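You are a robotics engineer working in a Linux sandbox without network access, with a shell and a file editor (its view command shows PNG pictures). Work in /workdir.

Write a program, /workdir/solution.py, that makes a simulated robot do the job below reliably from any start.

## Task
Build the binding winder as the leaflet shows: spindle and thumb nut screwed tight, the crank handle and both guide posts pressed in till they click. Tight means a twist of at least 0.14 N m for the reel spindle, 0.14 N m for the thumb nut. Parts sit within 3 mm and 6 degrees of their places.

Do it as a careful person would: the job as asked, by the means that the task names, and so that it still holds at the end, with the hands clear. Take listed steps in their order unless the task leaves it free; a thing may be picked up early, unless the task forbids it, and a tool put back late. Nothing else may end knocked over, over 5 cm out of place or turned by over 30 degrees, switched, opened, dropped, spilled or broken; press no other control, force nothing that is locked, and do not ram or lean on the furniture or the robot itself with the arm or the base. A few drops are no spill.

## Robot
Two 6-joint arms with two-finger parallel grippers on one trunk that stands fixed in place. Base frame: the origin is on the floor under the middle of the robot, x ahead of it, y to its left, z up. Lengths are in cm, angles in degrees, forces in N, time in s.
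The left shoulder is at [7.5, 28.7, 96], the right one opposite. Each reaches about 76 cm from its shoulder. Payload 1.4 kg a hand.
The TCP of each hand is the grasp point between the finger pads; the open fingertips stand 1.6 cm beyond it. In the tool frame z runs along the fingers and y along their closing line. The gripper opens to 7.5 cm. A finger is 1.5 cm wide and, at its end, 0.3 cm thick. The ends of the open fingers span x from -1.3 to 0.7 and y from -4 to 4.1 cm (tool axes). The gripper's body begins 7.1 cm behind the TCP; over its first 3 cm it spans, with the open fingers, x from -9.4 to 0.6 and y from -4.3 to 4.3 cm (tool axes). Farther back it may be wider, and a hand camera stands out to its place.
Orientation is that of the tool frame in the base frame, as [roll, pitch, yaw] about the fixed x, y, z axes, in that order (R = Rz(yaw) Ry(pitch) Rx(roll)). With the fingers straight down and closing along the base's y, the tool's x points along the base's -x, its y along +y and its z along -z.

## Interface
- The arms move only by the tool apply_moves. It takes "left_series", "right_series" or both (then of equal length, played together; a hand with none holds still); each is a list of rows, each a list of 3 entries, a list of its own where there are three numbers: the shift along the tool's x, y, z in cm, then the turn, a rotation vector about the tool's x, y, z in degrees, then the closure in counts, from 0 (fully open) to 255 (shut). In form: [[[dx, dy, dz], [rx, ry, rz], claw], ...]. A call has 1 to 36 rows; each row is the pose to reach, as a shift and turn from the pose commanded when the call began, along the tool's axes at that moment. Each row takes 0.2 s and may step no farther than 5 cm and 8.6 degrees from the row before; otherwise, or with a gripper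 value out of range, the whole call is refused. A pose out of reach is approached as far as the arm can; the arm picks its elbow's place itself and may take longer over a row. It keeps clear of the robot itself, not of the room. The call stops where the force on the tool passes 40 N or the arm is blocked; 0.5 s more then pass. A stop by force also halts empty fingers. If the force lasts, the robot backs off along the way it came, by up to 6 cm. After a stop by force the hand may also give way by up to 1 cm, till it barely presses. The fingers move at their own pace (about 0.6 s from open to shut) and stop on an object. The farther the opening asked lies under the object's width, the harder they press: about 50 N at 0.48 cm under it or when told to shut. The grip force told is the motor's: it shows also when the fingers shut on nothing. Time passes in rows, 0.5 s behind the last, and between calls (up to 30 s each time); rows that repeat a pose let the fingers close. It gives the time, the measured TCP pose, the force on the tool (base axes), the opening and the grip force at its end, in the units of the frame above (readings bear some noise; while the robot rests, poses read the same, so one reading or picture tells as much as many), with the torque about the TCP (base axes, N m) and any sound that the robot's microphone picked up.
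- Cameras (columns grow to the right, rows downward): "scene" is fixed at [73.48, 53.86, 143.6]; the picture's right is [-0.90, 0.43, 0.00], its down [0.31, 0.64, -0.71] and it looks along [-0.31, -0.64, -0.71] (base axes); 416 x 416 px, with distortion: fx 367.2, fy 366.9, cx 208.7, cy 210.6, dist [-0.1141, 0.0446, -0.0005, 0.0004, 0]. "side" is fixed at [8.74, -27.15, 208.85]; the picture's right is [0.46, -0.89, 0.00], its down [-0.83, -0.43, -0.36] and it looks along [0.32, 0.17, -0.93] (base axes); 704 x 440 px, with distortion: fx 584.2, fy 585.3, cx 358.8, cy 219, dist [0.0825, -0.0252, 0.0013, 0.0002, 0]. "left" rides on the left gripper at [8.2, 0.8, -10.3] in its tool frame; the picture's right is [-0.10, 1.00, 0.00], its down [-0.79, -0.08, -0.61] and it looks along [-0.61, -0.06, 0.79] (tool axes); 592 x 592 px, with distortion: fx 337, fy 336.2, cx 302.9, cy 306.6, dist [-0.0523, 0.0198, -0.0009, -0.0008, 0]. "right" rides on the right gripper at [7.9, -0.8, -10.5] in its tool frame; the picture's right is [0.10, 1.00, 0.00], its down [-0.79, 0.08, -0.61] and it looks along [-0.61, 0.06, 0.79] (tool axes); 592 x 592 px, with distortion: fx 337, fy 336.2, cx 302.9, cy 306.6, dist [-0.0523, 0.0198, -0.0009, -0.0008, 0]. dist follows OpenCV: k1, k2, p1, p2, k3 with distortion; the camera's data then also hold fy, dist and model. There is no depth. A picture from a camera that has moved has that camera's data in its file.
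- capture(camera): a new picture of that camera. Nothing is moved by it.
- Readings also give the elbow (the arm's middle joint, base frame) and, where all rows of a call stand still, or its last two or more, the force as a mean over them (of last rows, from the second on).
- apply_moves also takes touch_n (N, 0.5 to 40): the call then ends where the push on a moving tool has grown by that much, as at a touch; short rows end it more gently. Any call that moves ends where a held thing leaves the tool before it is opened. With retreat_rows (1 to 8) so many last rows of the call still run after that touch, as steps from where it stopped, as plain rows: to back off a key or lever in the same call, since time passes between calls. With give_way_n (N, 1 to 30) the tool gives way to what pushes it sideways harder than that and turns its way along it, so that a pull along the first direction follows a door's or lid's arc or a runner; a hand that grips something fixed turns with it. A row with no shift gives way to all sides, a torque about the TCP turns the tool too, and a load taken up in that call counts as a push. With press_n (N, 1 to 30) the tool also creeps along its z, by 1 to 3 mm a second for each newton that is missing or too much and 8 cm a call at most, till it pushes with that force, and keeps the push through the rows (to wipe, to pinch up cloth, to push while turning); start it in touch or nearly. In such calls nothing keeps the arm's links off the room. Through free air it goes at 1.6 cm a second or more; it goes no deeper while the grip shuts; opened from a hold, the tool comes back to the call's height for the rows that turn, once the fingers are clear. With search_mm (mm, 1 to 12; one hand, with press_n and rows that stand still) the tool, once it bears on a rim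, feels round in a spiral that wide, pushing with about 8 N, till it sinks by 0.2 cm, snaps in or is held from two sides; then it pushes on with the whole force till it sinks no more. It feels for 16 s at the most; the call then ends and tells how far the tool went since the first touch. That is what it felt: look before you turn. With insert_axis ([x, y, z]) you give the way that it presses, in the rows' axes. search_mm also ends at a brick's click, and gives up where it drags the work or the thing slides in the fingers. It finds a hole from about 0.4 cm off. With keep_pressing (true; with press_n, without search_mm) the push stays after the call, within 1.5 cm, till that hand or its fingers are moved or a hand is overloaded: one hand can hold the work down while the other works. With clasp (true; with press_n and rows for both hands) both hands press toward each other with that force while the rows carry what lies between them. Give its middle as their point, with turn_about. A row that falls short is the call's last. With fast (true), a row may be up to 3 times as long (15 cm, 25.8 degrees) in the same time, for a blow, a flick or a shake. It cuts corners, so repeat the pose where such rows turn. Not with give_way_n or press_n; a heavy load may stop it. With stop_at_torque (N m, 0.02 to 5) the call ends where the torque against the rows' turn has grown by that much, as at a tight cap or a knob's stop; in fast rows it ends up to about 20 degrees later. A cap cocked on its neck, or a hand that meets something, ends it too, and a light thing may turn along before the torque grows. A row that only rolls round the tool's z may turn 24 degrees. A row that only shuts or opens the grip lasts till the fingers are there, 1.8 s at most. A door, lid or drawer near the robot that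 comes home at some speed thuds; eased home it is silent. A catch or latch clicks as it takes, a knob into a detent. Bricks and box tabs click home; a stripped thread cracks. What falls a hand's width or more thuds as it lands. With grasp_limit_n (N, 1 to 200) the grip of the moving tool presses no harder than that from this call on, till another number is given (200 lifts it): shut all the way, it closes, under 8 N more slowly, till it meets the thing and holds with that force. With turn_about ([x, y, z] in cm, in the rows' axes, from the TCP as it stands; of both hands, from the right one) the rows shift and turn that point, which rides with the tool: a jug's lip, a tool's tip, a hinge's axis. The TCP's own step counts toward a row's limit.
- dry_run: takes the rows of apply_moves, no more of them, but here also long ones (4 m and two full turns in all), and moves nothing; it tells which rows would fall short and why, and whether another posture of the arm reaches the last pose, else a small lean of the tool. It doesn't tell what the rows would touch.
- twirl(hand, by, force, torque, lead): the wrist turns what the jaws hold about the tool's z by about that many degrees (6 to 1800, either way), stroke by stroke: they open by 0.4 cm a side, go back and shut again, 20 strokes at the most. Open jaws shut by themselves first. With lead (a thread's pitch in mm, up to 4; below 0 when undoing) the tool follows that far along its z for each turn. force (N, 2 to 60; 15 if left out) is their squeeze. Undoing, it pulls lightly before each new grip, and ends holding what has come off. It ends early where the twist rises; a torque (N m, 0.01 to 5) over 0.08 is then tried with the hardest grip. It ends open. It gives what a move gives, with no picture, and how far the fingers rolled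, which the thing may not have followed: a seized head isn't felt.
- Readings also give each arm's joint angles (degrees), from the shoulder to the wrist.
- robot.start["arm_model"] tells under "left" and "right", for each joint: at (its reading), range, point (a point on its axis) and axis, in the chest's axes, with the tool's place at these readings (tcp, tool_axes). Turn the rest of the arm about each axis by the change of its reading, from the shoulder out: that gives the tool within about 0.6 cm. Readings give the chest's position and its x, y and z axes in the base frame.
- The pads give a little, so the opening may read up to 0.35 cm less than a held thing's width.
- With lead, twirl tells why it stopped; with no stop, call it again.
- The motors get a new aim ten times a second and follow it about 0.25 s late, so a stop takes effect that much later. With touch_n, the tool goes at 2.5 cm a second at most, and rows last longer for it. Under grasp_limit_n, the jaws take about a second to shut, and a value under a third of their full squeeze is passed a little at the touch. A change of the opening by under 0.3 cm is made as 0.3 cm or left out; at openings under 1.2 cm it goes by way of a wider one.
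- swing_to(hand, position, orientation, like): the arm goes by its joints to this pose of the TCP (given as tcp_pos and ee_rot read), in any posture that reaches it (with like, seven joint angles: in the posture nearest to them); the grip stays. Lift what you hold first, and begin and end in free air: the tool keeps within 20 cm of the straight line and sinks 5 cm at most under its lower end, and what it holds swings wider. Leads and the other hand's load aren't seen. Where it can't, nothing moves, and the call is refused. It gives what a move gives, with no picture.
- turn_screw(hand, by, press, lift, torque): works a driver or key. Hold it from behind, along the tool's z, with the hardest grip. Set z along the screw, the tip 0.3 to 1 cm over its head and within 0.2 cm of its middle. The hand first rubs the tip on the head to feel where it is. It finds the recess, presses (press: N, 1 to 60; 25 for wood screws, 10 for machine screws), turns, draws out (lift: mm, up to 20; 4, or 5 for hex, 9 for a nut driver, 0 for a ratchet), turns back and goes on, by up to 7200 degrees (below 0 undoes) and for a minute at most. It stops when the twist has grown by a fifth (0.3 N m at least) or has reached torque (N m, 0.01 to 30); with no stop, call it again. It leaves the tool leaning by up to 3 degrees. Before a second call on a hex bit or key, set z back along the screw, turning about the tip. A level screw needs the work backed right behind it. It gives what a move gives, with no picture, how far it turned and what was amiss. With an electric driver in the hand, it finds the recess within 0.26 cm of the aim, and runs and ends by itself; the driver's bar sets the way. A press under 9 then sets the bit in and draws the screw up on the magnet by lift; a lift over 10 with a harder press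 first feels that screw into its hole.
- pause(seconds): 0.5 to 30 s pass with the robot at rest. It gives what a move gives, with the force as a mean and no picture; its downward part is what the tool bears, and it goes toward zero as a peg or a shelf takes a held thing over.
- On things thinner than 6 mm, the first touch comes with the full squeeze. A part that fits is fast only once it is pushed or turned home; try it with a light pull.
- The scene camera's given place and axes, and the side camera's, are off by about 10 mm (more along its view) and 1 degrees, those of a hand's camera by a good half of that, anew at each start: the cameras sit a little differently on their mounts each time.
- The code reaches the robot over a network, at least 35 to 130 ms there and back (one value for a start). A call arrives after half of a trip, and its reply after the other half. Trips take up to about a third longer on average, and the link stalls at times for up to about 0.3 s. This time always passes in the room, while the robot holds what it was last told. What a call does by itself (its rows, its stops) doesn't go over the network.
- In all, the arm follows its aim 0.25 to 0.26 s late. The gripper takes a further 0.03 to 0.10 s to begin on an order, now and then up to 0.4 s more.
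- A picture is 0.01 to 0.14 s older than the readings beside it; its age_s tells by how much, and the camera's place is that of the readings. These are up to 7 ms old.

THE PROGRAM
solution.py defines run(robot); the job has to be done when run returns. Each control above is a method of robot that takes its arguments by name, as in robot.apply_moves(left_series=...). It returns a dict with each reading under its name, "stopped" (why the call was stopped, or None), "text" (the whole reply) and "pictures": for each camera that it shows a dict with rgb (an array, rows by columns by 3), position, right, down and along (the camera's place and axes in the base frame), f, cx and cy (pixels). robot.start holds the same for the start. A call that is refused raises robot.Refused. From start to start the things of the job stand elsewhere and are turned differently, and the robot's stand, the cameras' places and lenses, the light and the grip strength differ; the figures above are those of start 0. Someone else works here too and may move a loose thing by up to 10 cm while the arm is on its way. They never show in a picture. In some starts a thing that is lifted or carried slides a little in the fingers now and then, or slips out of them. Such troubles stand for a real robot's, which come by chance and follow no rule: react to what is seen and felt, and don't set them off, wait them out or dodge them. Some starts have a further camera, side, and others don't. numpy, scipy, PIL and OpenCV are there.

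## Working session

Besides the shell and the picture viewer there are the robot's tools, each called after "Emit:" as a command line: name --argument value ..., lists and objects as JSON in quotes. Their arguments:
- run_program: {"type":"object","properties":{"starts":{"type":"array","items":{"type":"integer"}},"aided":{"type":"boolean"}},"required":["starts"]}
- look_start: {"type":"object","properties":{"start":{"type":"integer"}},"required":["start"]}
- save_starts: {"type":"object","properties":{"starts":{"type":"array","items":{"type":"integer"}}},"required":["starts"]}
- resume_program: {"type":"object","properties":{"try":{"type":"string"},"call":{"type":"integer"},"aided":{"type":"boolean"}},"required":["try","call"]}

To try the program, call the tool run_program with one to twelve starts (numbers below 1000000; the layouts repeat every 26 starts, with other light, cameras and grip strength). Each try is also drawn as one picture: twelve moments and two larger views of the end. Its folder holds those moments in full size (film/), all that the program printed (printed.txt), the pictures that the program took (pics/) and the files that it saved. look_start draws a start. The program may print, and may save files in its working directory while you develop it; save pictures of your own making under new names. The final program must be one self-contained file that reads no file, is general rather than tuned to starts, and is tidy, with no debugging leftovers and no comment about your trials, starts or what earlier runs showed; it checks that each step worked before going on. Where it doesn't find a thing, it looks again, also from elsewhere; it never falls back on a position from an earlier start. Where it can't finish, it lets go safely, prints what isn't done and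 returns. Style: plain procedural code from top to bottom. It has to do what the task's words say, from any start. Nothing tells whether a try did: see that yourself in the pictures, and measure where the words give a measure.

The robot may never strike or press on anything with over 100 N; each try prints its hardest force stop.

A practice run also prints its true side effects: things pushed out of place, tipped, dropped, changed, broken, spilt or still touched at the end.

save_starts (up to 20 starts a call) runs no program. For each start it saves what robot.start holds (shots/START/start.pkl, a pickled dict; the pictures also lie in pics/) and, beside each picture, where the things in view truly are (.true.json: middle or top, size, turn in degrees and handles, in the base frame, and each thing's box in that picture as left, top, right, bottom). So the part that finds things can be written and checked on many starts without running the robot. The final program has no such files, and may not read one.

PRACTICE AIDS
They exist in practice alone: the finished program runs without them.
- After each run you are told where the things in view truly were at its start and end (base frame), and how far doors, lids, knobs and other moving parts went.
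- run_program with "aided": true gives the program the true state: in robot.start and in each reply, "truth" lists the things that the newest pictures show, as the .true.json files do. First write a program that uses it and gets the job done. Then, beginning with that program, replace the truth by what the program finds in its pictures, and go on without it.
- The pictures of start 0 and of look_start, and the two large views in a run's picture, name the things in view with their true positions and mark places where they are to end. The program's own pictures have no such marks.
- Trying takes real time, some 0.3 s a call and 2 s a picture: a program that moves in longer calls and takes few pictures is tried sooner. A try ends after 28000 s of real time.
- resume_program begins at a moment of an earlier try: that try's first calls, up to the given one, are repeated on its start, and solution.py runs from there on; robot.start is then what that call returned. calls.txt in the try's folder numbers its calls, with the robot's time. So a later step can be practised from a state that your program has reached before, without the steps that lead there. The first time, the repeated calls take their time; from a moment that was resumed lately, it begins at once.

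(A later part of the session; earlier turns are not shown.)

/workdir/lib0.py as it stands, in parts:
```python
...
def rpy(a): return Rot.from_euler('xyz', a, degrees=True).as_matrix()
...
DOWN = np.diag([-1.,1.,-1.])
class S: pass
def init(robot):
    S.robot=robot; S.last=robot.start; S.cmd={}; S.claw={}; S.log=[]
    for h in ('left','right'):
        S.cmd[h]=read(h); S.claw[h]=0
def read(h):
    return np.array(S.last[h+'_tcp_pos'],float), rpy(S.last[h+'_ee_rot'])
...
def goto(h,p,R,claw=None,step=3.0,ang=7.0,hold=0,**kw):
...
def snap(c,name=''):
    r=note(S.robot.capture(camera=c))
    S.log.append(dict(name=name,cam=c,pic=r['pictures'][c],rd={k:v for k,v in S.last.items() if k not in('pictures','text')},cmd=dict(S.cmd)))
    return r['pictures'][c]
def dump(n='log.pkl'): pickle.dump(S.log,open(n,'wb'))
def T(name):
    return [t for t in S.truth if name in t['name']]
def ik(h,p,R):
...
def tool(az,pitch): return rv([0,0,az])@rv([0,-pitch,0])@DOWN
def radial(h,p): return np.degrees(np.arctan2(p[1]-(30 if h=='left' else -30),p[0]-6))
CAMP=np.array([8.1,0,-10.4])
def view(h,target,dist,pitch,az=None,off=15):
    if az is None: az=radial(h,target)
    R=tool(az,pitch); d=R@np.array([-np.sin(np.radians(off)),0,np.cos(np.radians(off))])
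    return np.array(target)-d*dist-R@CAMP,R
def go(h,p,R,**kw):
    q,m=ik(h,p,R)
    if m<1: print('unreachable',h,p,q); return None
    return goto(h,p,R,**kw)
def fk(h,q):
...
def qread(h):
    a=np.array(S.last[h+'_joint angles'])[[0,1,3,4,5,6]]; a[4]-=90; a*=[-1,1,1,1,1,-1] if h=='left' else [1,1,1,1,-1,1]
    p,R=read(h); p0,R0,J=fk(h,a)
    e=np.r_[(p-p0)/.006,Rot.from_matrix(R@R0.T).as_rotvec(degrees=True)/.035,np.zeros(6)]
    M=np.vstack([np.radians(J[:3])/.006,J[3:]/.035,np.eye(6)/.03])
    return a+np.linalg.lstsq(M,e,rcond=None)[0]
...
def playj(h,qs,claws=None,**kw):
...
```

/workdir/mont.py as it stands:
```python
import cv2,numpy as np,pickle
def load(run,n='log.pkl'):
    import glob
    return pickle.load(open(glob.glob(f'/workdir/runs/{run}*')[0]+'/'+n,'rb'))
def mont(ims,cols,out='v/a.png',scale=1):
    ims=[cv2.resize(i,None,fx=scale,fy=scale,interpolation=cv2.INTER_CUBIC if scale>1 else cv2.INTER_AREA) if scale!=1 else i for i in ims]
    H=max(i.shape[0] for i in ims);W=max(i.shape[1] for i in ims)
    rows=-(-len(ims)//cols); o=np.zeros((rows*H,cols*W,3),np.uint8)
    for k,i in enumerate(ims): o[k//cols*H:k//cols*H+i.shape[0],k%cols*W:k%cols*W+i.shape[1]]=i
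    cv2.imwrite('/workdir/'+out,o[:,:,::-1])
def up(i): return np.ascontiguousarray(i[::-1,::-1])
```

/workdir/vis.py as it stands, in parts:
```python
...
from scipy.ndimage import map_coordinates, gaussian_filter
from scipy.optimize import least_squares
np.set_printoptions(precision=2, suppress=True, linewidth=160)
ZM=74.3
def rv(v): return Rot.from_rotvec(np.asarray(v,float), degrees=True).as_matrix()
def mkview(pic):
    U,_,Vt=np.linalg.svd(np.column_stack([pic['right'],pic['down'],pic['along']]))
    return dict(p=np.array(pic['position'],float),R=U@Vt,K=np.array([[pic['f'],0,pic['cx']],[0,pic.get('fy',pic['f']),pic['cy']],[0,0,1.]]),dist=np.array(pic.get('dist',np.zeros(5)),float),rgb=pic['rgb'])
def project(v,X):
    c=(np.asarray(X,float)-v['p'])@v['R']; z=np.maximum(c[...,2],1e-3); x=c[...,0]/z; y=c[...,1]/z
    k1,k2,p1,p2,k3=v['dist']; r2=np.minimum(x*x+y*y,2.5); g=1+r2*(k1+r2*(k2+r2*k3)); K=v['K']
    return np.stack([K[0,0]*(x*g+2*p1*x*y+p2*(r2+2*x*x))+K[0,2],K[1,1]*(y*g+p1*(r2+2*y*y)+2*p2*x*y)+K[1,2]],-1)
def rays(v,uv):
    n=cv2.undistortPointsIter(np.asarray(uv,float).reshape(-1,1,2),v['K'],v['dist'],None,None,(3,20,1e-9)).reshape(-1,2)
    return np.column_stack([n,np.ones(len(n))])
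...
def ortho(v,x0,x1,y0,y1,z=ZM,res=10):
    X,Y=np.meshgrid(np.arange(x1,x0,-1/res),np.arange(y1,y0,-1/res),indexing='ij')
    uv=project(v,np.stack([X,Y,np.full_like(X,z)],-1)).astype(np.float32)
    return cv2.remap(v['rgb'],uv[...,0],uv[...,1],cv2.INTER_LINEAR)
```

```bash
cd /workdir; cat >> vis.py <<'E'
PITCH=2.54
def blue_mask(rgb):
    f=cv2.GaussianBlur(rgb.astype(np.float32),(0,0),1.2); r,g,b=f[...,0],f[...,1],f[...,2]
    return (b>1.28*r+3)&(b>1.13*g)&(g>1.08*r)
def ridge_points(v):
    inside=cv2.erode(cv2.morphologyEx(blue_mask(v['rgb']).astype(np.uint8),cv2.MORPH_CLOSE,np.ones((3,3),np.uint8)),np.ones((7,7),np.uint8))>0
    if inside.sum()<500: return np.zeros((0,2)),np.zeros((0,2))
    g=np.log(v['rgb'].astype(np.float32).sum(2)+30)
    d=lambda o:gaussian_filter(g,1.4,order=o)
    gx,gy,xx,xy,yy=d((0,1)),d((1,0)),d((0,2)),d((1,1)),d((2,0))
    a=.5*np.arctan2(-2*gaussian_filter(xy*inside,2.5),-gaussian_filter((xx-yy)*inside,2.5)); nx,ny=np.cos(a),np.sin(a)
    curv=-(xx*nx*nx+2*xy*nx*ny+yy*ny*ny); t=(gx*nx+gy*ny)/np.maximum(curv,1e-9)
    ok=inside&(np.abs(t)<.55)&(curv>max(.004,2.5*np.median(np.abs(curv[inside]))))
    ok[:4]=ok[-4:]=False; ok[:,:4]=ok[:,-4:]=False
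    n,lab,st,_=cv2.connectedComponentsWithStats(ok.astype(np.uint8)); ok&=(st[:,4]>=7)[lab]
    y,x=np.nonzero(ok); k=slice(None,None,1+len(x)//2500); y,x=y[k],x[k]
    nrm=np.column_stack([nx[y,x],ny[y,x]])
    return np.column_stack([x,y])+nrm*t[y,x][:,None],np.column_stack([-nrm[:,1],nrm[:,0]])
def grid_fit(v,origin,verbose=False):
    uv,dr=ridge_points(v)
    if len(uv)<60: return None
    r0=rays(v,uv); r1=rays(v,uv+dr); r2=rays(v,uv+dr[:,::-1]*[1,-1])
    def drop(r,R,p):
        d=r@R.T; return p[:2]+d[:,:2]*((ZM-p[2])/np.minimum(d[:,2],-.02))[:,None]
    P=drop(r0,v['R'],v['p']); span=np.linalg.norm(drop(r2,v['R'],v['p'])-P,axis=1)
    k=span<PITCH/7; r0,r1,r2,uv=r0[k],r1[k],r2[k],uv[k]
    if len(r0)<60: return None
    idx=np.arange(len(r0))
    def angles(w):
        R=rv(w)@v['R']; P=drop(r0,R,v['p']); A=drop(r1,R,v['p'])-P; B=drop(r2,R,v['p'])-P
        ax=(np.abs(A[:,1])<np.abs(A[:,0])).astype(int)
        return np.degrees(np.arctan(A[idx,ax]/(B[idx,ax]+1e-12))),ax
    w=least_squares(lambda w:np.r_[angles(w)[0]/3,w/3],np.zeros(3),loss='cauchy').x
    ang,ax=angles(w); good=np.abs(ang)<8
    R=rv(w)@v['R']; Q=(drop(r0,R,v['p'])-v['p'][:2])[idx,ax]; h=v['p'][2]-ZM
    near=good/(1+(np.linalg.norm(drop(r0,R,v['p'])-np.median(drop(r0,R,v['p'])[good],axis=0),axis=1)/8)**2)
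    dh=np.arange(-2,2.01,.1)
    Z=np.array([[np.sum((near*np.exp(2j*np.pi*Q*(1+e/h)/PITCH))[ax==a]) for a in (0,1)] for e in dh])
    b=np.argmax(np.abs(Z).sum(1)); ph=np.angle(Z[b])*PITCH/2/np.pi
    sh=(origin-v['p'][:2]-ph+PITCH/2)%PITCH-PITCH/2
    x=np.r_[w,sh,dh[b]]
    def res(x):
        R=rv(x[:3])@v['R']; p=v['p']+x[3:]; P=drop(r0,R,p); B=drop(r2,R,p)-P
        e=((P-origin)[idx,ax]+PITCH/2)%PITCH-PITCH/2
        return e/np.maximum(np.abs(B[idx,ax]),1e-3)
    for sc in (3,1.5,.6):
        s=least_squares(lambda x:np.r_[res(x)[good]/sc,x[:3]/3,x[3:]/1.5],x,loss='cauchy',max_nfev=15); x=s.x
    e=res(x); inl=np.abs(e)<1
    cov=np.linalg.inv(s.jac.T@s.jac/8)
    if verbose: print(len(e),'inl',[int((inl&(ax==a)).sum()) for a in(0,1)],'rms %.2f'%np.sqrt(np.mean(e[inl]**2)),'w0',w,'x',x,'sd',np.sqrt(np.diag(cov)))
    return dict(v,R=rv(x[:3])@v['R'],p=v['p']+x[3:],x=x,cov=cov,share=inl[good].mean())
E
python3 -c "
from mont import *; from vis import *
import time
L=load('005')
ims=[]
org=np.array([43.2-16.51,-3])
for i in range(9,20):
    t=time.time(); v=grid_fit(mkview(L[i]['pic']),org,True)
    if i in (9,12,15,19):
      o=ortho(v,22,64,-44,38,res=10)
      cv2.rectangle(o,(int((38-35)*10),int((64-61.7)*10)),(int((38+41)*10),int((64-24.7)*10)),(255,255,0),1)
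      ims.append(o)
print(time.time()-t)
mont(ims,2)
"
```

```text
1945 inl [928, 936] rms 0.30 w0 [-0.81  5.22  3.28] x [-0.39  0.52  2.9  -1.91  0.07  0.35] sd [0.07 0.09 0.04 0.04 0.03 0.02]
1623 inl [868, 729] rms 0.29 w0 [-2.1   4.28  2.52] x [-1.34  1.16  2.37  0.18 -0.15  0.5 ] sd [0.07 0.06 0.04 0.01 0.02 0.02]
1723 inl [845, 817] rms 0.31 w0 [-0.47  2.52  2.74] x [-0.63  0.5   2.73 -2.11 -0.37  0.29] sd [0.07 0.06 0.03 0.03 0.04 0.02]
2059 inl [1013, 897] rms 0.30 w0 [-0.7   3.46  2.65] x [-0.5   0.05  2.68 -1.87  0.2   0.29] sd [0.05 0.07 0.02 0.04 0.03 0.03]
1350 inl [742, 566] rms 0.28 w0 [-1.81  2.83  2.12] x [-2.27 -0.64  2.03 -2.01 -0.09  0.5 ] sd [0.04 0.06 0.03 0.02 0.02 0.02]
2385 inl [1199, 949] rms 0.35 w0 [-2.29  0.05  2.7 ] x [-1.77 -1.01  2.54  0.61  0.19  0.47] sd [0.05 0.05 0.03 0.02 0.01 0.02]
2029 inl [970, 982] rms 0.27 w0 [ 1.87  0.38 -1.56] x [ 0.97 -2.81 -1.35 -0.98  0.22 -0.22] sd [0.07 0.06 0.03 0.03 0.03 0.02]
2403 inl [1117, 1193] rms 0.31 w0 [ 2.98 -0.74 -0.18] x [ 1.36 -2.91 -0.38 -0.84  0.21 -0.25] sd [0.05 0.06 0.04 0.02 0.02 0.02]
1979 inl [939, 936] rms 0.30 w0 [ 2.43 -0.35 -0.8 ] x [ 1.79 -2.41 -0.67 -0.83 -0.02 -0.15] sd [0.08 0.09 0.06 0.02 0.02 0.02]
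2083 inl [1057, 838] rms 0.33 w0 [-0.93 -1.09 -1.6 ] x [-0.41 -3.02 -1.51 -0.78  0.18 -0.34] sd [0.04 0.07 0.02 0.02 0.02 0.02]
2050 inl [1003, 823] rms 0.30 w0 [ 0.47 -0.69 -1.49] x [-0.94 -3.17 -1.55 -0.81  0.22 -0.48] sd [0.07 0.11 0.04 0.03 0.03 0.03]
0.08202266693115234
```

View /workdir/v/a.png

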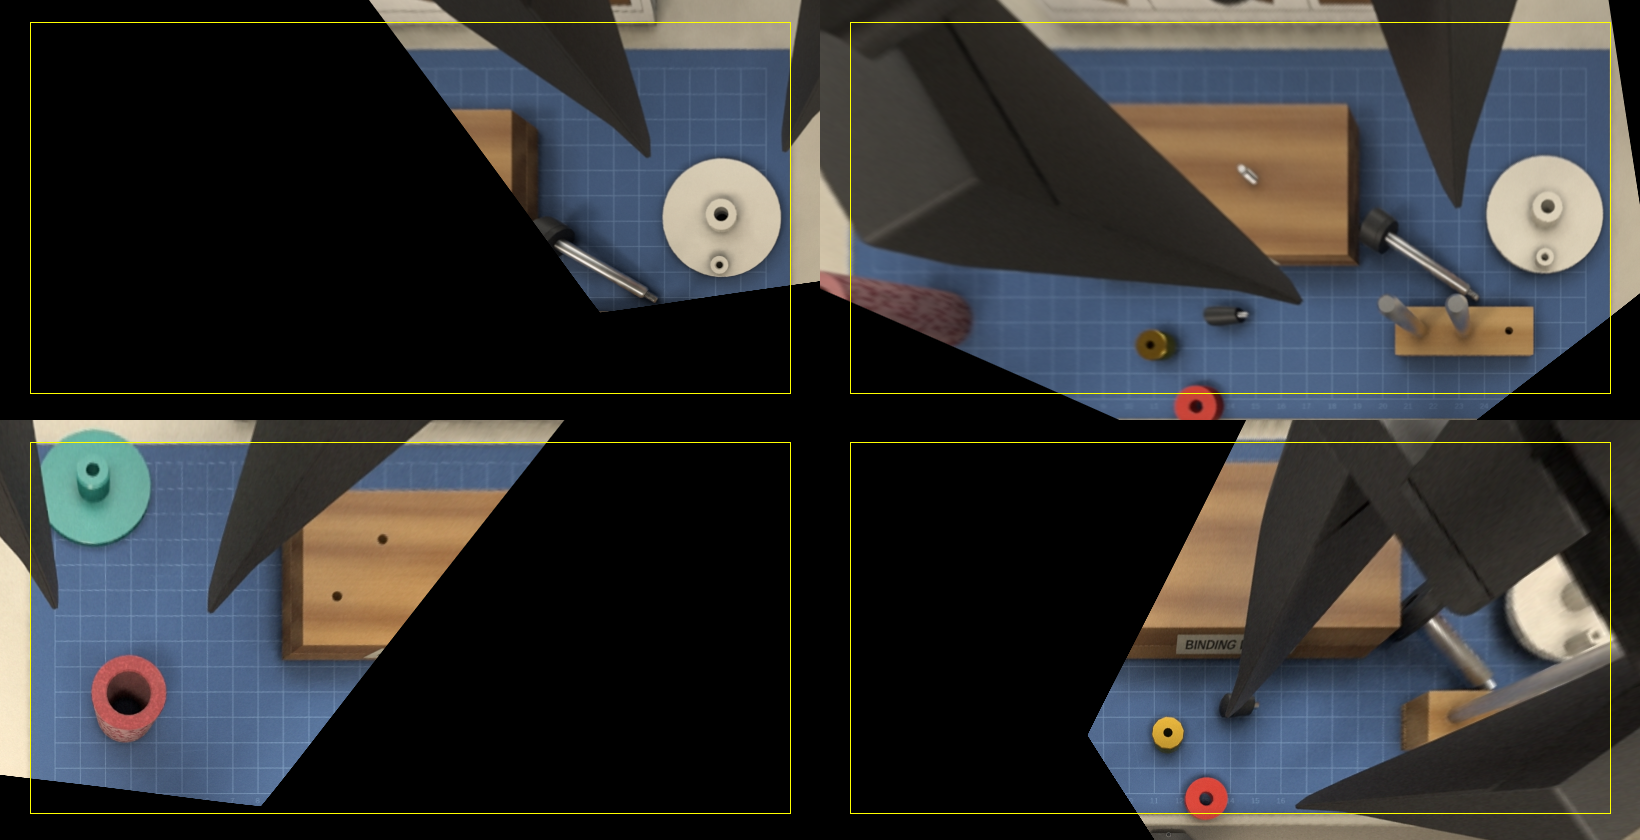

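```bash
cd /workdir; python3 - <<'E'
s=open('vis.py').read()
old=s[s.index("    n,lab,st,_=cv2.conn"):s.index("def grid_fit")]
new='''    y,x=np.nonzero(ok)
    if len(x)<50: return np.zeros((0,2)),np.zeros((0,2))
    pts=np.column_stack([x,y])+np.column_stack([nx[y,x],ny[y,x]])*t[y,x][:,None]
    some=pts[::1+len(pts)//3000]; dist,nb=cKDTree(pts).query(some,9)
    c=pts[nb]-pts[nb].mean(1,keepdims=True); val,vec=np.linalg.eigh(np.einsum('nki,nkj->nij',c,c)/9)
    k=(val[:,0]<.12)&(dist[:,-1]<9)
    return some[k],vec[k,:,1]
'''
s=s.replace(old,new).replace("from scipy.optimize","from scipy.spatial import cKDTree\nfrom scipy.optimize")
s=s.replace("    e=res(x); inl","    x[3:5]+=border_shift(dict(v,R=rv(x[:3])@v['R'],p=v['p']+x[3:]),origin+[16.51,0])\n    e=res(x); inl")
s+='''
def sample(img,uv):
    h,w=img.shape[:2]; ok=(uv[...,0]>2)&(uv[...,0]<w-3)&(uv[...,1]>2)&(uv[...,1]<h-3)
    return img[np.clip(np.rint(uv[...,1]),0,h-1).astype(int),np.clip(np.rint(uv[...,0]),0,w-1).astype(int)],ok
def border_shift(v,centre):
    blue=blue_mask(v['rgb']); half=np.array([18.5,38.]); out=np.zeros(2)
    for a in (0,1):
        t=np.arange(-half[1-a],half[1-a],.25); sc=[]
        for k in (0,-1,1,-2,2):
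            n=0
            for sg in (-1,1):
                b=[]
                for off in (-.45,.45):
                    X=np.zeros((len(t),3)); X[:,a]=sg*(half[a]+off)-k*PITCH; X[:,1-a]=t; X+=[*centre,ZM]
                    val,ok=sample(blue,project(v,X)); b.append((val,ok&((X-v['p'])@v['R'][:,2]>3)))
                ok=b[0][1]&b[1][1]; n+=np.sum(ok&b[0][0]&~b[1][0])-np.sum(ok&b[1][0])
            sc.append(n-6*abs(k))
        out[a]=(0,-1,1,-2,2)[int(np.argmax(sc))]*PITCH
    return out
'''
open('vis.py','w').write(s)
E
python3 -c "
from mont import *; from vis import *
L=load('005')
org=np.array([43.2-16.51,-3])
for i in range(9,20): v=grid_fit(mkview(L[i]['pic']),org,True)
"
cat > body.py <<'E'
def run(robot):
    init(robot); rng=np.random.default_rng(0)
    B=np.array([t for t in robot.start['truth'] if 'mat' in t['name']][0]['centre'])
    for h,o,sg in (('right','left',-1),('left','right',1)):
        goto(o,[28,-sg*42,100],DOWN)
        n=0
        while n<28:
            t=B+[rng.uniform(-12,12),sg*rng.uniform(-12,34),0]
            p,R=view(h,t,rng.uniform(22,32),rng.uniform(-15,40),az=radial(h,t)+rng.uniform(-60,60),off=rng.uniform(10,30))
            R=R@rv([rng.uniform(-8,8),0,0])
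            if ik(h,p,R)[1]<5 or p[2]<89 or p[0]>B[0]+17 or (p+R@CAMP)[2]<93 or p[0]<28: continue
            q0=ik(h,*S.cmd[h])[0]; q1=ik(h,p,R)[0]; N=int(np.abs(q1-q0).max()/3.2)+1
            qs=[q0+(q1-q0)*k/N for k in range(1,N+1)]
            if N>34 or min(fk(h,q)[0][2] for q in qs)<88.5: continue
            try: playj(h,qs+[q1])
            except robot.Refused: continue
            n+=1
            if n%7==0: playj(h,[q1]*5,claws=[(85,170,255,128)[n//7-1]]*5)
            snap(h,'cal')
            if n%7==0: playj(h,[q1]*5,claws=[0]*5)
    goto('left',[32,30,98],tool(-30,15))
    goto('right',[32,-30,96],tool(0,10))
    goto('right',[B[0]-2,-8,90],tool(0,10))
    for p,az,pit in (([B[0]-2,12,92],-90,30),([B[0]-10,10,92],-60,30),([B[0]+8,10,92],-110,30),([B[0]-4,12,99],-90,45)):
        if go('left',p,tool(az,pit),hold=1): snap('left','other')
    snap('right','self')
    dump()
E
cat lib0.py body.py > solution.py
```

```text
1517 inl [728, 746] rms 0.27 w0 [-0.17  1.88  3.12] x [-0.38  0.51  2.9   0.63  0.07  0.35] sd [0.07 0.09 0.04 0.04 0.03 0.02]
1299 inl [749, 545] rms 0.27 w0 [-1.63  1.94  2.34] x [-1.34  1.16  2.37  0.18 -0.15  0.5 ] sd [0.07 0.06 0.04 0.01 0.03 0.02]
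1978 inl [1009, 923] rms 0.28 w0 [-0.3   1.29  2.76] x [-0.63  0.51  2.73  0.43 -0.37  0.3 ] sd [0.06 0.05 0.02 0.03 0.03 0.01]
1416 inl [731, 649] rms 0.27 w0 [-0.78  0.77  2.67] x [-0.5   0.07  2.68  0.68  0.2   0.29] sd [0.05 0.08 0.03 0.04 0.03 0.03]
1059 inl [582, 456] rms 0.26 w0 [-1.96 -0.15  2.09] x [-2.27 -0.64  2.02  0.52 -0.09  0.5 ] sd [0.04 0.06 0.04 0.02 0.02 0.02]
1801 inl [902, 767] rms 0.34 w0 [-1.85 -1.01  2.6 ] x [-1.78 -1.01  2.54  0.61  0.19  0.47] sd [0.05 0.05 0.04 0.02 0.01 0.02]
1538 inl [738, 774] rms 0.23 w0 [ 1.35 -1.86 -1.45] x [ 0.98 -2.81 -1.35 -0.98  0.21 -0.21] sd [0.07 0.07 0.03 0.03 0.03 0.02]
1782 inl [858, 891] rms 0.28 w0 [ 1.56 -2.26 -0.48] x [ 1.33 -2.91 -0.39 -0.83  0.22 -0.26] sd [0.05 0.05 0.04 0.02 0.02 0.02]
1593 inl [757, 774] rms 0.26 w0 [ 1.82 -1.87 -0.76] x [ 1.81 -2.44 -0.69 -0.83 -0.02 -0.16] sd [0.08 0.09 0.06 0.02 0.02 0.02]
1550 inl [787, 690] rms 0.31 w0 [-0.24 -2.31 -1.53] x [-0.4  -3.   -1.51 -0.77  0.17 -0.33] sd [0.04 0.07 0.03 0.02 0.02 0.02]
1575 inl [811, 670] rms 0.27 w0 [-0.62 -2.28 -1.59] x [-0.93 -3.11 -1.55 -0.79  0.22 -0.47] sd [0.07 0.12 0.04 0.03 0.03 0.03]
```

Emit:
run_program --starts '[4,11,19]' --aided true

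```text
start 4: the program ran to its end; ended at 282 s after 140 calls; force stops 0; side effects: none; picture: runs/008_start4/film.png
truly, at the start (base frame, cm): spacer ring middle [26.0, -0.4, 74.7], turned -116.0 degrees; teal reel flange middle [56.9, 28.6, 75.1], turned 18.0 degrees; pink binding roll middle [34.6, 25.5, 77.2], turned 101.0 degrees; cream reel flange middle [44.5, -34.2, 75.5], turned 178.0 degrees; reel spindle middle [39.8, -22.8, 75.5], turned -42.0 degrees; thumb nut middle [31.9, 3.3, 75.0], turned -172.0 degrees; crank handle middle [34.8, -3.6, 75.1], turned -147.0 degrees; guide post middle [33.2, -22.3, 80.3], turned -90.0 degrees; guide post middle [33.2, -26.5, 80.3], turned -90.0 degrees; post block middle [33.2, -26.5, 75.2], turned -90.0 degrees; blue class mat middle [43.2, -3.0, 74.1], turned -90.0 degrees; winder base middle [46.7, -3.0, 76.3], turned -90.0 degrees
truly, at the end (base frame, cm): spacer ring middle [26.0, -0.4, 74.7], turned -116.0 degrees; teal reel flange middle [56.9, 28.6, 75.1], turned 18.0 degrees; pink binding roll middle [34.6, 25.5, 77.2], turned 101.0 degrees; cream reel flange middle [44.5, -34.2, 75.5], turned 178.0 degrees; reel spindle middle [39.8, -22.8, 75.5], turned -42.0 degrees; thumb nut middle [31.9, 3.3, 75.0], turned -172.0 degrees; crank handle middle [34.8, -3.6, 75.1], turned -147.0 degrees; guide post middle [33.2, -22.3, 80.3], turned -90.0 degrees; guide post middle [33.2, -26.5, 80.3], turned -90.0 degrees; winder base middle [46.7, -3.0, 76.3], turned -90.0 degrees; blue class mat middle [43.2, -3.0, 74.1], turned -90.0 degrees; post block middle [33.2, -26.5, 75.2], turned -90.0 degrees; leaflet middle [73.7, -6.5, 87.3], turned -90.0 degrees
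unreachable left [np.float64(51.2), 10, 92] [-18.64  62.9   22.43  95.46 -29.99  91.57]

start 11: the program ran to its end; ended at 284 s after 140 calls; force stops 0; side effects: none; picture: runs/008_start11/film.png
truly, at the start (base frame, cm): spacer ring middle [33.3, -4.8, 74.7], turned 90.0 degrees; teal reel flange middle [53.5, 13.0, 75.1], turned -170.0 degrees; pink binding roll middle [42.3, 21.5, 77.2], turned -93.0 degrees; cream reel flange middle [51.2, -38.5, 75.5], turned -90.0 degrees; reel spindle middle [37.0, 0.2, 75.5], turned -165.0 degrees; thumb nut middle [40.6, -17.6, 75.0], turned 80.0 degrees; crank handle middle [44.1, -25.6, 75.1], turned -161.0 degrees; guide post middle [38.2, -27.3, 80.3], turned -90.0 degrees; guide post middle [38.2, -31.5, 80.3], turned -90.0 degrees; post block middle [38.2, -31.5, 75.2], turned -90.0 degrees; blue class mat middle [48.2, -8.0, 74.1], turned -90.0 degrees; winder base middle [51.7, -8.0, 76.3], turned -90.0 degrees
truly, at the end (base frame, cm): spacer ring middle [33.3, -4.8, 74.7], turned 90.0 degrees; teal reel flange middle [53.5, 13.0, 75.1], turned -170.0 degrees; pink binding roll middle [42.3, 21.5, 77.2], turned -93.0 degrees; cream reel flange middle [51.2, -38.5, 75.5], turned -90.0 degrees; reel spindle middle [37.0, 0.2, 75.5], turned -165.0 degrees; thumb nut middle [40.6, -17.6, 75.0], turned 80.0 degrees; crank handle middle [44.1, -25.6, 75.1], turned -161.0 degrees; guide post middle [38.2, -27.3, 80.3], turned -90.0 degrees; guide post middle [38.2, -31.5, 80.3], turned -90.0 degrees; winder base middle [51.7, -8.0, 76.3], turned -90.0 degrees; blue class mat middle [48.2, -8.0, 74.1], turned -90.0 degrees; post block middle [38.2, -31.5, 75.2], turned -90.0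 degrees; leaflet middle [79.4, -4.3, 87.3], turned -89.0 degrees
unreachable left [np.float64(56.2), 10, 92] [-16.95  69.08  13.76  98.93 -29.95  93.53]

start 19: the program ran to its end; ended at 288 s after 140 calls; force stops 0; side effects: none; picture: runs/008_start19/film.png
truly, at the start (base frame, cm): spacer ring middle [29.2, -12.3, 74.7], turned 66.0 degrees; teal reel flange middle [54.9, 28.5, 75.1], turned -150.0 degrees; pink binding roll middle [49.4, 15.4, 77.2], turned 12.0 degrees; cream reel flange middle [49.8, -32.9, 75.5], turned -18.0 degrees; reel spindle middle [33.9, -2.9, 75.5], turned 128.0 degrees; thumb nut middle [31.5, 8.4, 75.0], turned -54.0 degrees; crank handle middle [27.8, -38.5, 75.1], turned -66.0 degrees; guide post middle [33.2, -22.3, 80.3], turned -90.0 degrees; guide post middle [33.2, -26.5, 80.3], turned -90.0 degrees; post block middle [33.2, -26.5, 75.2], turned -90.0 degrees; blue class mat middle [43.2, -3.0, 74.1], turned -90.0 degrees; winder base middle [46.7, -3.0, 76.3], turned -90.0 degrees
truly, at the end (base frame, cm): spacer ring middle [29.2, -12.3, 74.7], turned 66.0 degrees; teal reel flange middle [54.9, 28.5, 75.1], turned -150.0 degrees; pink binding roll middle [49.4, 15.4, 77.2], turned 12.0 degrees; cream reel flange middle [49.8, -32.9, 75.5], turned -18.0 degrees; reel spindle middle [33.9, -2.9, 75.5], turned 128.0 degrees; thumb nut middle [31.5, 8.4, 75.0], turned -54.0 degrees; crank handle middle [27.8, -38.5, 75.1], turned -66.0 degrees; guide post middle [33.2, -22.3, 80.3], turned -90.0 degrees; guide post middle [33.2, -26.5, 80.3], turned -90.0 degrees; winder base middle [46.7, -3.0, 76.3], turned -90.0 degrees; blue class mat middle [43.2, -3.0, 74.1], turned -90.0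 degrees; post block middle [33.2, -26.5, 75.2], turned -90.0 degrees; leaflet middle [73.6, -6.6, 87.3], turned -87.0 degrees
unreachable left [np.float64(51.2), 10, 92] [-18.64  62.9   22.43  95.46 -29.99  91.57]
```

```bash
ls /workdir/runs
```

```text
003_start10
004_start4
005_start4
006_start4
007_start4
008_start11
008_start19
008_start4
```

```bash
cd /workdir; cat > cal1.py <<'E'
from mont import *; from vis import *
import lib0
from lib0 import S,qread,fk,ik
out={}
for st,mat in ((4,(43.2,-3)),(11,(48.2,-8)),(19,(43.2,-3))):
    L=load(f'008_start{st}'); D=[]
    for l in L:
        v=grid_fit(mkview(l['pic']),np.array([mat[0]-16.51,mat[1]]))
        if v is None: print('none',l['name']); continue
        S.last=l['rd']; h=l['cam']; q=qread(h)
        v0=mkview(l['pic'])
        D.append(dict(h=h,q=q,qc=ik(h,*l['cmd'][h])[0],p=v['p'],R=v['R'],cov=v['cov'],share=v['share'],x=v['x'],p0=v0['p'],R0=v0['R'],name=l['name']))
    out[st]=D
pickle.dump(out,open('cal1.pkl','wb'))
for h in ('right','left'):
    d=[d for d in D if d['h']==h]; 
    m=[(fk(h,e['q'])[1].T@(e['p0']-fk(h,e['q'])[0]),fk(h,e['q'])[1].T@e['R0']) for e in d]
    np.set_printoptions(precision=4); print(h,np.mean([a for a,b in m],0),np.mean([b for a,b in m],0)); np.set_printoptions(precision=2)
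for e in D[:14]: print(e['h'],e['q'].round(),e['x'],'%.2f'%e['share'])
E
python3 cal1.py
cat > cal2.py <<'E'
from vis import *; import pickle
from lib0 import fk
out=pickle.load(open('cal1.pkl','rb'))
def grav(h,q):
    # rough gravity torque
    p,R,J=fk(h,q); a=np.radians(q); s2=np.sin(a[1]); c3=np.sin(a[1]+a[2]-.24); c4=np.cos(a[1]+a[2]+a[3]-np.pi/2)
    t4=1.0*(.074*c4+.09*(R[:2,2]@[np.cos(a[0]),np.sin(a[0])])); t3=t4+2.1*.25*c3; t2=t3+3.3*.264*s2
    t5=-.09*np.cross(R[:,2],[0,0,1])@J[3:,4]; t6=-.02*np.cross(R[:,0],[0,0,1])@J[3:,5]
    return np.array([0,t2,t3,t4,t5,t6])*9.8
def model(x,e,use):
    h=e['h']; q=e['q']; g=grav(h,q)
    dq=x[:6].copy()
    if 'g' in use: dq+=x[12:18]*g
    if 'b' in use: dq+=x[18:24]*np.tanh((e['qc']-q)/.1)
    if 's' in use: dq+=x[24:30]*np.sin(np.radians(q))+x[30:36]*np.cos(np.radians(q))
    p,R,J=fk(h,q+dq); p0,R0,_=fk(h,q)
    Rm=R0.T@e['R0']; pm=R0.T@(e['p0']-p0)
    P=p+R@(pm+x[6:9]); RR=R@rv(x[9:12])@Rm
    if 'B' in use:
        o=np.array([6,30 if h=='left' else -30,96]); B=rv(x[39:42]); P=o+B@(P-o)+x[36:39]; RR=B@RR
    return np.r_[Rot.from_matrix(e['R']@RR.T).as_rotvec(degrees=True),e['p']-P]
prior=np.r_[[2]*6,[.5]*3,[.5]*3,[.3]*6,[.5]*6,[1]*12,[.5]*6]
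if __name__=='__main__':
 for st,D in out.items():
  for h in ('right','left'):
    d=[e for e in D if e['h']==h and e['share']>.8]
    for use in ('','g','gb','gbB','gbs','gbsB'):
        s=least_squares(lambda x:np.r_[np.concatenate([model(x,e,use)/np.r_[[.15]*3,[.06]*3] for e in d]),x/prior],np.zeros(42),loss='soft_l1')
        r=np.array([model(s.x,e,use) for e in d]); print(st,h,len(d),'%-5s'%use,1.48*np.median(np.abs(r),0),np.abs(r).max(0))
        if use=='gb': print('   off',s.x[:6],'mount',s.x[6:12],'\n   g',s.x[12:18],'b',s.x[18:24])
E
python3 cal2.py | sed 's/  */ /g'
```

```text
right [  7.9573  -0.7004 -10.5065] [[ 0.0988 -0.7861 -0.6101]
 [ 0.9951  0.0788  0.0596]
 [ 0.0012 -0.6131  0.79  ]]
left [  7.9424   0.7711 -10.4951] [[-0.096  -0.786  -0.6107]
 [ 0.9954 -0.0756 -0.0592]
 [ 0.0004 -0.6136  0.7896]]
right [37. 39. 66. 59.  0. 23.] [-1.41 -0.45  1.57 -0.07 -0.7  -0.23] 0.99
right [16. 31. 84. 61. -5. 46.] [-1.04  0.05  2.15 -0.43 -0.04 -0.17] 1.00
right [14. 35. 76. 75.  8.  9.] [-0.37 -0.43  1.81 -0.16 -0.26  0.07] 0.98
right [ 39.   0. 120.  42. -20.  34.] [-1.64 -0.19  1.82 -0.19 -0.75 -0.28] 0.98
right [ 16.  14. 109.  62.  -1.  13.] [-0.38 -0.43  1.94 -0.12 -0.35  0.07] 0.97
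right [ 16.  -4. 129.  33. -27.  56.] [-1.93  0.62  1.95 -0.54 -0.   -0.5 ] 1.00
right [ 39.  43.  62.  58.   7. -41.] [-1.3   0.39  1.53  0.66 -0.72  0.07] 0.98
right [ 35.  25.  88.  52.  12. -31.] [-1.07  0.22  1.95  0.45 -0.59 -0.05] 0.99
right [-18.   0. 123.  49.  11. -47.] [ 0.38  0.77  1.88  0.03 -0.35 -0.07] 0.95
right [ 24.  -1. 119.  49. -12.  42.] [-1.24 -0.13  1.82 -0.4  -0.47 -0.27] 0.97
right [  7.  26.  89.  62.  -5. -45.] [-0.08  1.07  1.75  0.31 -0.36  0.25] 0.99
right [43. 20. 95. 60. -4. 15.] [-0.95 -0.2   1.83  0.16 -0.76 -0.04] 0.96
right [ 37.  11. 105.  56.   6. -50.] [-1.16  0.67  1.87  0.66 -0.46  0.17] 0.98
right [ 3. 25. 83. 61. -8. 43.] [-1.06  0.31  2.04 -0.57  0.18 -0.13] 1.00
4 right 29 [0.37 0.13 0.15 0.12 0.18 0.09] [0.75 0.65 0.34 0.31 0.49 0.24]
4 right 29 g [0.35 0.12 0.14 0.13 0.18 0.06] [0.72 0.42 0.33 0.35 0.51 0.22]
4 right 29 gb [0.32 0.13 0.15 0.15 0.06 0.08] [0.55 0.34 0.23 0.25 0.42 0.19]
 off [ 0.24 0.56 -1.14 0.27 -0.26 -2.67] mount [-0.52 0.26 -0.3 0.52 -0.01 -0.02] 
 g [-0. -0. 0.15 0.46 -0.22 -0.05] b [-0.23 -0.05 0.04 0.02 -0.14 -0.11]
4 right 29 gbB [0.05 0.05 0.03 0.02 0.02 0.02] [0.11 0.24 0.17 0.07 0.08 0.06]
4 right 29 gbs [0.31 0.1 0.21 0.07 0.07 0.06] [0.5 0.3 0.39 0.18 0.29 0.16]
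4 right 29 gbsB [0.05 0.05 0.03 0.02 0.01 0.02] [0.11 0.19 0.15 0.07 0.07 0.06]
4 left 31 [0.33 0.2 0.17 0.09 0.17 0.3 ] [0.52 0.52 0.39 0.19 0.37 0.56]
4 left 31 g [0.2 0.3 0.2 0.1 0.17 0.1 ] [0.46 0.54 0.36 0.2 0.33 0.28]
4 left 31 gb [0.16 0.25 0.06 0.08 0.18 0.08] [0.45 0.6 0.22 0.23 0.36 0.23]
 off [-0.69 -3.07 3.66 -2.31 0.65 0.8 ] mount [ 0.64 -0.06 -0.01 -0.85 -0.64 0.05] 
 g [ 0. 0.16 -0.33 0.75 0.67 0.05] b [-0.12 -0.05 -0.09 -0.2 -0.06 -0.12]
4 left 31 gbB [0.03 0.08 0.04 0.02 0.03 0.02] [0.08 0.2 0.28 0.07 0.11 0.04]
4 left 31 gbs [0.12 0.19 0.18 0.08 0.11 0.07] [0.47 0.51 0.36 0.15 0.26 0.23]
4 left 31 gbsB [0.02 0.06 0.05 0.02 0.03 0.02] [0.09 0.17 0.28 0.07 0.11 0.04]
11 right 29 [0.32 0.11 0.09 0.04 0.09 0.1 ] [0.67 0.66 0.36 0.12 0.12 0.11]
11 right 29 g [0.32 0.13 0.11 0.05 0.08 0.06] [0.6 0.29 0.33 0.1 0.14 0.15]
11 right 29 gb [0.35 0.07 0.05 0.04 0.04 0.06] [0.43 0.27 0.1 0.08 0.08 0.12]
 off [ 0.17 -0.7 -0.22 -0.34 -0.32 1.58] mount [ 0.63 0.08 -0.73 -0.36 -0.04 0.03] 
 g [-0. 0.06 0.11 0.46 0.14 0.01] b [-0.12 -0.08 -0.02 -0.02 -0.1 -0.1 ]
11 right 29 gbB [0.06 0.06 0.05 0.02 0.02 0.03] [0.13 0.22 0.11 0.04 0.06 0.08]
11 right 29 gbs [0.33 0.08 0.06 0.03 0.03 0.05] [0.42 0.22 0.18 0.08 0.08 0.12]
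11 right 29 gbsB [0.05 0.06 0.04 0.02 0.02 0.03] [0.11 0.18 0.13 0.04 0.06 0.08]
11 left 31 [0.23 0.15 0.21 0.04 0.15 0.07] [0.7 0.47 0.42 0.16 0.21 0.14]
11 left 31 g [0.21 0.12 0.23 0.03 0.13 0.06] [0.63 0.26 0.4 0.14 0.23 0.14]
11 left 31 gb [0.13 0.11 0.09 0.04 0.07 0.06] [0.55 0.22 0.14 0.12 0.13 0.15]
 off [ 0.21 0.37 -2.77 0.43 0.2 -0.5 ] mount [-0.8 -0.2 0.05 -0.15 0.07 0.01] 
 g [-0. -0. 0.5 0.15 0.03 -0.01] b [-0.17 -0.07 -0.03 -0.01 -0.13 -0.11]
11 left 31 gbB [0.04 0.07 0.04 0.03 0.03 0.03] [0.11 0.15 0.08 0.07 0.05 0.06]
11 left 31 gbs [0.12 0.07 0.1 0.03 0.05 0.04] [0.45 0.18 0.18 0.09 0.12 0.18]
11 left 31 gbsB [0.04 0.06 0.05 0.02 0.03 0.02] [0.11 0.11 0.09 0.06 0.06 0.05]
19 right 29 [0.21 0.14 0.16 0.1 0.25 0.15] [0.57 0.72 0.39 0.18 0.49 0.23]
19 right 29 g [0.23 0.16 0.13 0.08 0.24 0.09] [0.56 0.41 0.37 0.21 0.51 0.2 ]
19 right 29 gb [0.2 0.18 0.12 0.08 0.12 0.11] [0.42 0.34 0.25 0.2 0.35 0.17]
 off [ 0.1 1.17 -2.65 1.13 -1.1 -1.6 ] mount [ 0.51 -0.13 0.08 -0.82 -0.62 -0.13] 
 g [ 0. -0.02 0.27 0.44 -0.06 -0.08] b [-0.23 -0.04 0.05 -0. -0.19 -0.16]
19 right 29 gbB [0.05 0.06 0.05 0.03 0.04 0.03] [0.12 0.17 0.2 0.07 0.07 0.06]
19 right 29 gbs [0.2 0.13 0.23 0.04 0.06 0.08] [0.39 0.29 0.43 0.16 0.16 0.14]
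19 right 29 gbsB [0.04 0.06 0.05 0.03 0.03 0.02] [0.13 0.15 0.2 0.08 0.08 0.06]
19 left 31 [0.31 0.17 0.27 0.09 0.26 0.44] [0.74 0.65 0.57 0.33 0.51 0.84]
19 left 31 g [0.27 0.29 0.23 0.11 0.28 0.13] [0.52 0.73 0.54 0.33 0.44 0.45]
19 left 31 gb [0.27 0.32 0.13 0.09 0.25 0.11] [0.45 0.68 0.29 0.4 0.53 0.38]
 off [-0.53 -4.19 4.91 -3.13 -0.1 -0.77] mount [-0.44 0.1 0.1 -0.02 -0.42 -0.05] 
 g [ 0. 0.22 -0.47 1.04 0.81 0.04] b [-0.07 -0.09 -0.14 -0.23 -0.08 -0.17]
19 left 31 gbB [0.05 0.04 0.07 0.04 0.03 0.02] [0.09 0.27 0.24 0.11 0.12 0.05]
19 left 31 gbs [0.21 0.25 0.28 0.07 0.13 0.1 ] [0.41 0.58 0.74 0.28 0.33 0.42]
19 left 31 gbsB [0.04 0.04 0.05 0.03 0.03 0.02] [0.09 0.24 0.24 0.1 0.12 0.05]
```

```bash
cd /workdir; python3 -c "
from mont import *; from vis import *
from lib0 import rpy
L=load('008_start4')
o=[l for l in L if l['name']=='other']
mont([up(l['pic']['rgb'])[130:] for l in o]+[up(L[i]['pic']['rgb'])[:462] for i in (6,13,20)],3)
print([L[i]['rd']['right_finger_gap'] for i in (6,13,20,27)])
for h in ('left','right'):
  M=[]
  for i in range(26):
    s=pickle.load(open(f'shots/{i}/start.pkl','rb')); v=mkview(s['pictures'][h]); R=rpy(s[h+'_ee_rot'])
    M.append(np.r_[R.T@(v['p']-s[h+'_tcp_pos']),Rot.from_matrix(R.T@v['R']).as_rotvec(degrees=True),v['K'][0,0],v['K'][1,1],v['K'][:2,2],v['dist'][0]])
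  print(np.mean(M,0),np.std(M,0))
"
```

```text
[4.99, 2.52, 0.0, 3.69]
[  7.91   0.77 -10.47 -28.45 -31.36  91.75 337.   336.2  302.9  306.6   -0.05] [0.09 0.04 0.1  0.07 0.06 0.06 0.   0.   0.   0.   0.  ]
[  7.92  -0.77 -10.51 -30.58 -27.72  81.09 337.   336.2  302.9  306.6   -0.05] [0.09 0.12 0.02 0.06 0.07 0.06 0.   0.   0.   0.   0.  ]
```

View /workdir/v/a.png

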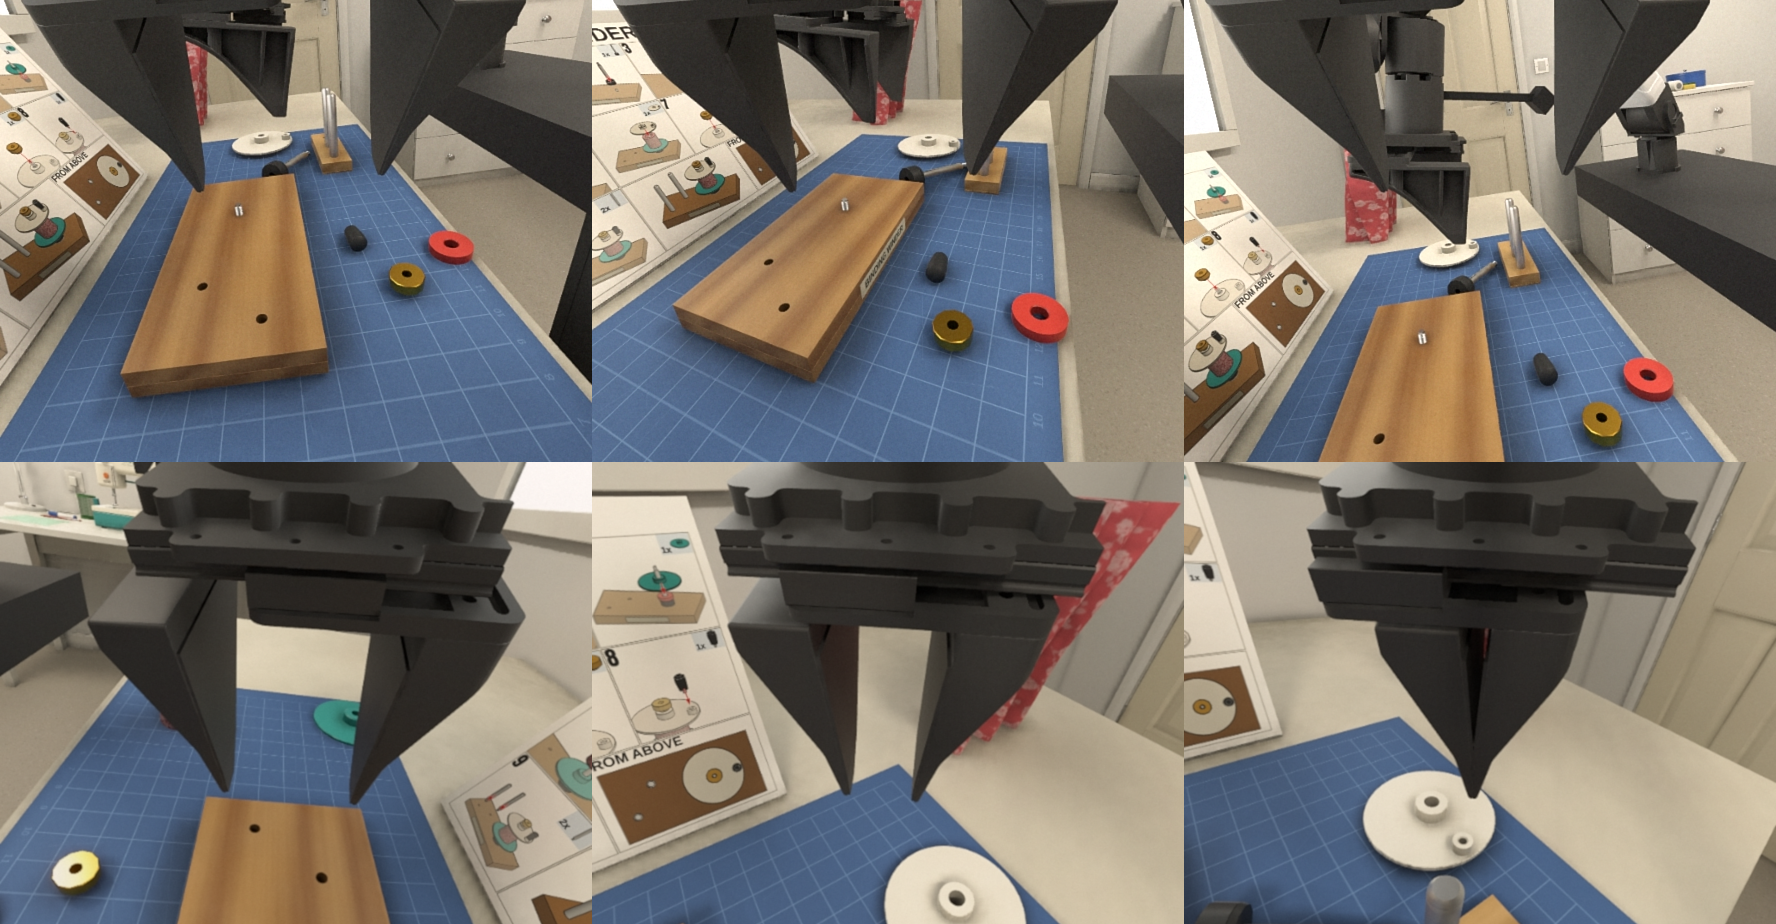

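```bash
cd /workdir; cat > cal3.py <<'E'
from cal2 import *
from mont import *
from lib0 import S,qread,ik
prior=np.r_[[.01,2,2,2,2,2],[.6]*3,[.6]*3,[.3]*6,[.5]*6,[1]*12,[1]*6]
X={}
for st,D in out.items():
  for h in ('right','left'):
    d=[e for e in D if e['h']==h and e['share']>.8]
    s=least_squares(lambda x:np.r_[np.concatenate([model(x,e,'gbB')/np.r_[[.06]*3,[.03]*3] for e in d]),x/prior],np.zeros(42),loss='soft_l1')
    X[st,h]=x=s.x; sd=np.sqrt(np.diag(np.linalg.inv(s.jac.T@s.jac)))
    print(st,h,'off',x[1:6],'mnt',x[6:12],'g',x[13:18],'b',x[18:24],'B',x[36:])
print('sd',sd[:24],sd[36:])
pickle.dump(X,open('cal3.pkl','wb'))
def toolpose(x,h,q,qc):
    dq=x[:6]+x[12:18]*grav(h,q)+x[18:24]*np.tanh((qc-q)/.1); p,R,_=fk(h,q+dq)
    o=np.array([6,30 if h=='left' else -30,96]); B=rv(x[39:42]); return o+B@(p-o)+x[36:39],B@R
ims=[]
for st,mat in ((4,(43.2,-3)),(11,(48.2,-8))):
  L=load(f'008_start{st}')
  for l,yy in zip([l for l in L if l['name']=='other'][::2],(3.75,0)):
    v=grid_fit(mkview(l['pic']),np.array([mat[0]-16.51,mat[1]])); S.last=l['rd']
    p,R=toolpose(X[st,'right'],'right',qread('right'),ik('right',*l['cmd']['right'])[0])
    Z,Xx=np.meshgrid(np.arange(-26,4,1/24),np.arange(-14,14,1/24),indexing='ij')
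    uv=project(v,p+np.stack([Xx,Xx*0+yy,Z],-1)@R.T).astype(np.float32)
    o=cv2.remap(v['rgb'],uv[...,0],uv[...,1],cv2.INTER_CUBIC); o=(255*(o/255.)**.6).astype(np.uint8)
    for k in range(0,30,2): o[k*24,::3]=(255,0,0) if k==26 else (0,160,255)
    for k in range(0,28,2): o[::3,k*24]=(255,0,0) if k==14 else (0,160,255)
    ims.append(o); print(R.T@(v['p']-p))
mont(ims,2)
E
python3 cal3.py | sed 's/  */ /g'
```

```text
4 right off [-0.21 0.77 0.8 0.06 -2.73] mnt [-0.55 0.19 -0.28 0.5 -0.23 -0.21] g [ 0.06 -0.06 0.61 0.59 0.05] b [-0.16 -0.08 -0.03 -0.03 -0.08 -0.06] B [ 0.43 0.4 -0.37 0.05 -0.99 -0.09]
4 left off [-0.07 -0.31 -1.85 0.5 1.26] mnt [ 0.53 -0.01 -0.12 -0.75 -0.56 0.14] g [0.05 0.05 0.42 0.52 0.05] b [-0.17 -0.04 -0.03 -0.06 -0.1 -0.11] B [-0.87 -0.08 -0.19 -0.1 -0.66 -0.1 ]
11 right off [ 0.25 -0.54 0.22 -0.24 1.46] mnt [ 0.61 0.08 -0.73 -0.42 -0.11 0.06] g [0.05 0.06 0.53 0.52 0.05] b [-0.14 -0.06 -0. -0.02 -0.1 -0.09] B [-0.08 0.06 -0.25 0.07 -0.88 0.05]
11 left off [ 0.29 -0.63 0.83 -0.17 -0.76] mnt [-0.78 -0.22 0.04 -0.22 0. -0.02] g [0.04 0.15 0.35 0.42 0. ] b [-0.17 -0.06 -0.03 -0.04 -0.11 -0.08] B [ 0.36 0.14 -0.33 -0. -1.03 -0.03]
19 right off [-0.26 -0.11 1.62 -0.96 -1.51] mnt [ 0.47 -0.13 -0. -0.74 -0.8 -0.11] g [ 0.06 -0.01 0.67 0.72 -0.03] b [-0.16 -0.07 -0.02 -0.03 -0.09 -0.11] B [ 0.6 0.18 -0.51 0.13 -0.66 0.21]
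19 left off [ 0.01 -0.37 -2.52 -0.42 -0.21] mnt [-0.61 0.13 -0.03 0.1 -0.31 -0.06] g [0.05 0.01 0.48 0.66 0.04] b [-0.16 -0.03 -0.04 -0.07 -0.13 -0.14] B [-1.23 0.07 -0.2 0.05 -0.8 0.12]
sd [0.01 0.12 0.35 0.19 0.04 0.57 0.02 0.12 0.04 0.02 0.03 0.57 0.3 0.01 0.07 0.09 0.12 0.3 0.01 0.02 0.02 0.02 0.01 0.01] [0.03 0.02 0.1 0.04 0.05 0.04]
[-3.32 33.17 -7.1 ]
[ -2.33 33.83 -10.88]
[-1.02 32.28 -6.96]
[ 0.35 32.84 -10.94]
```

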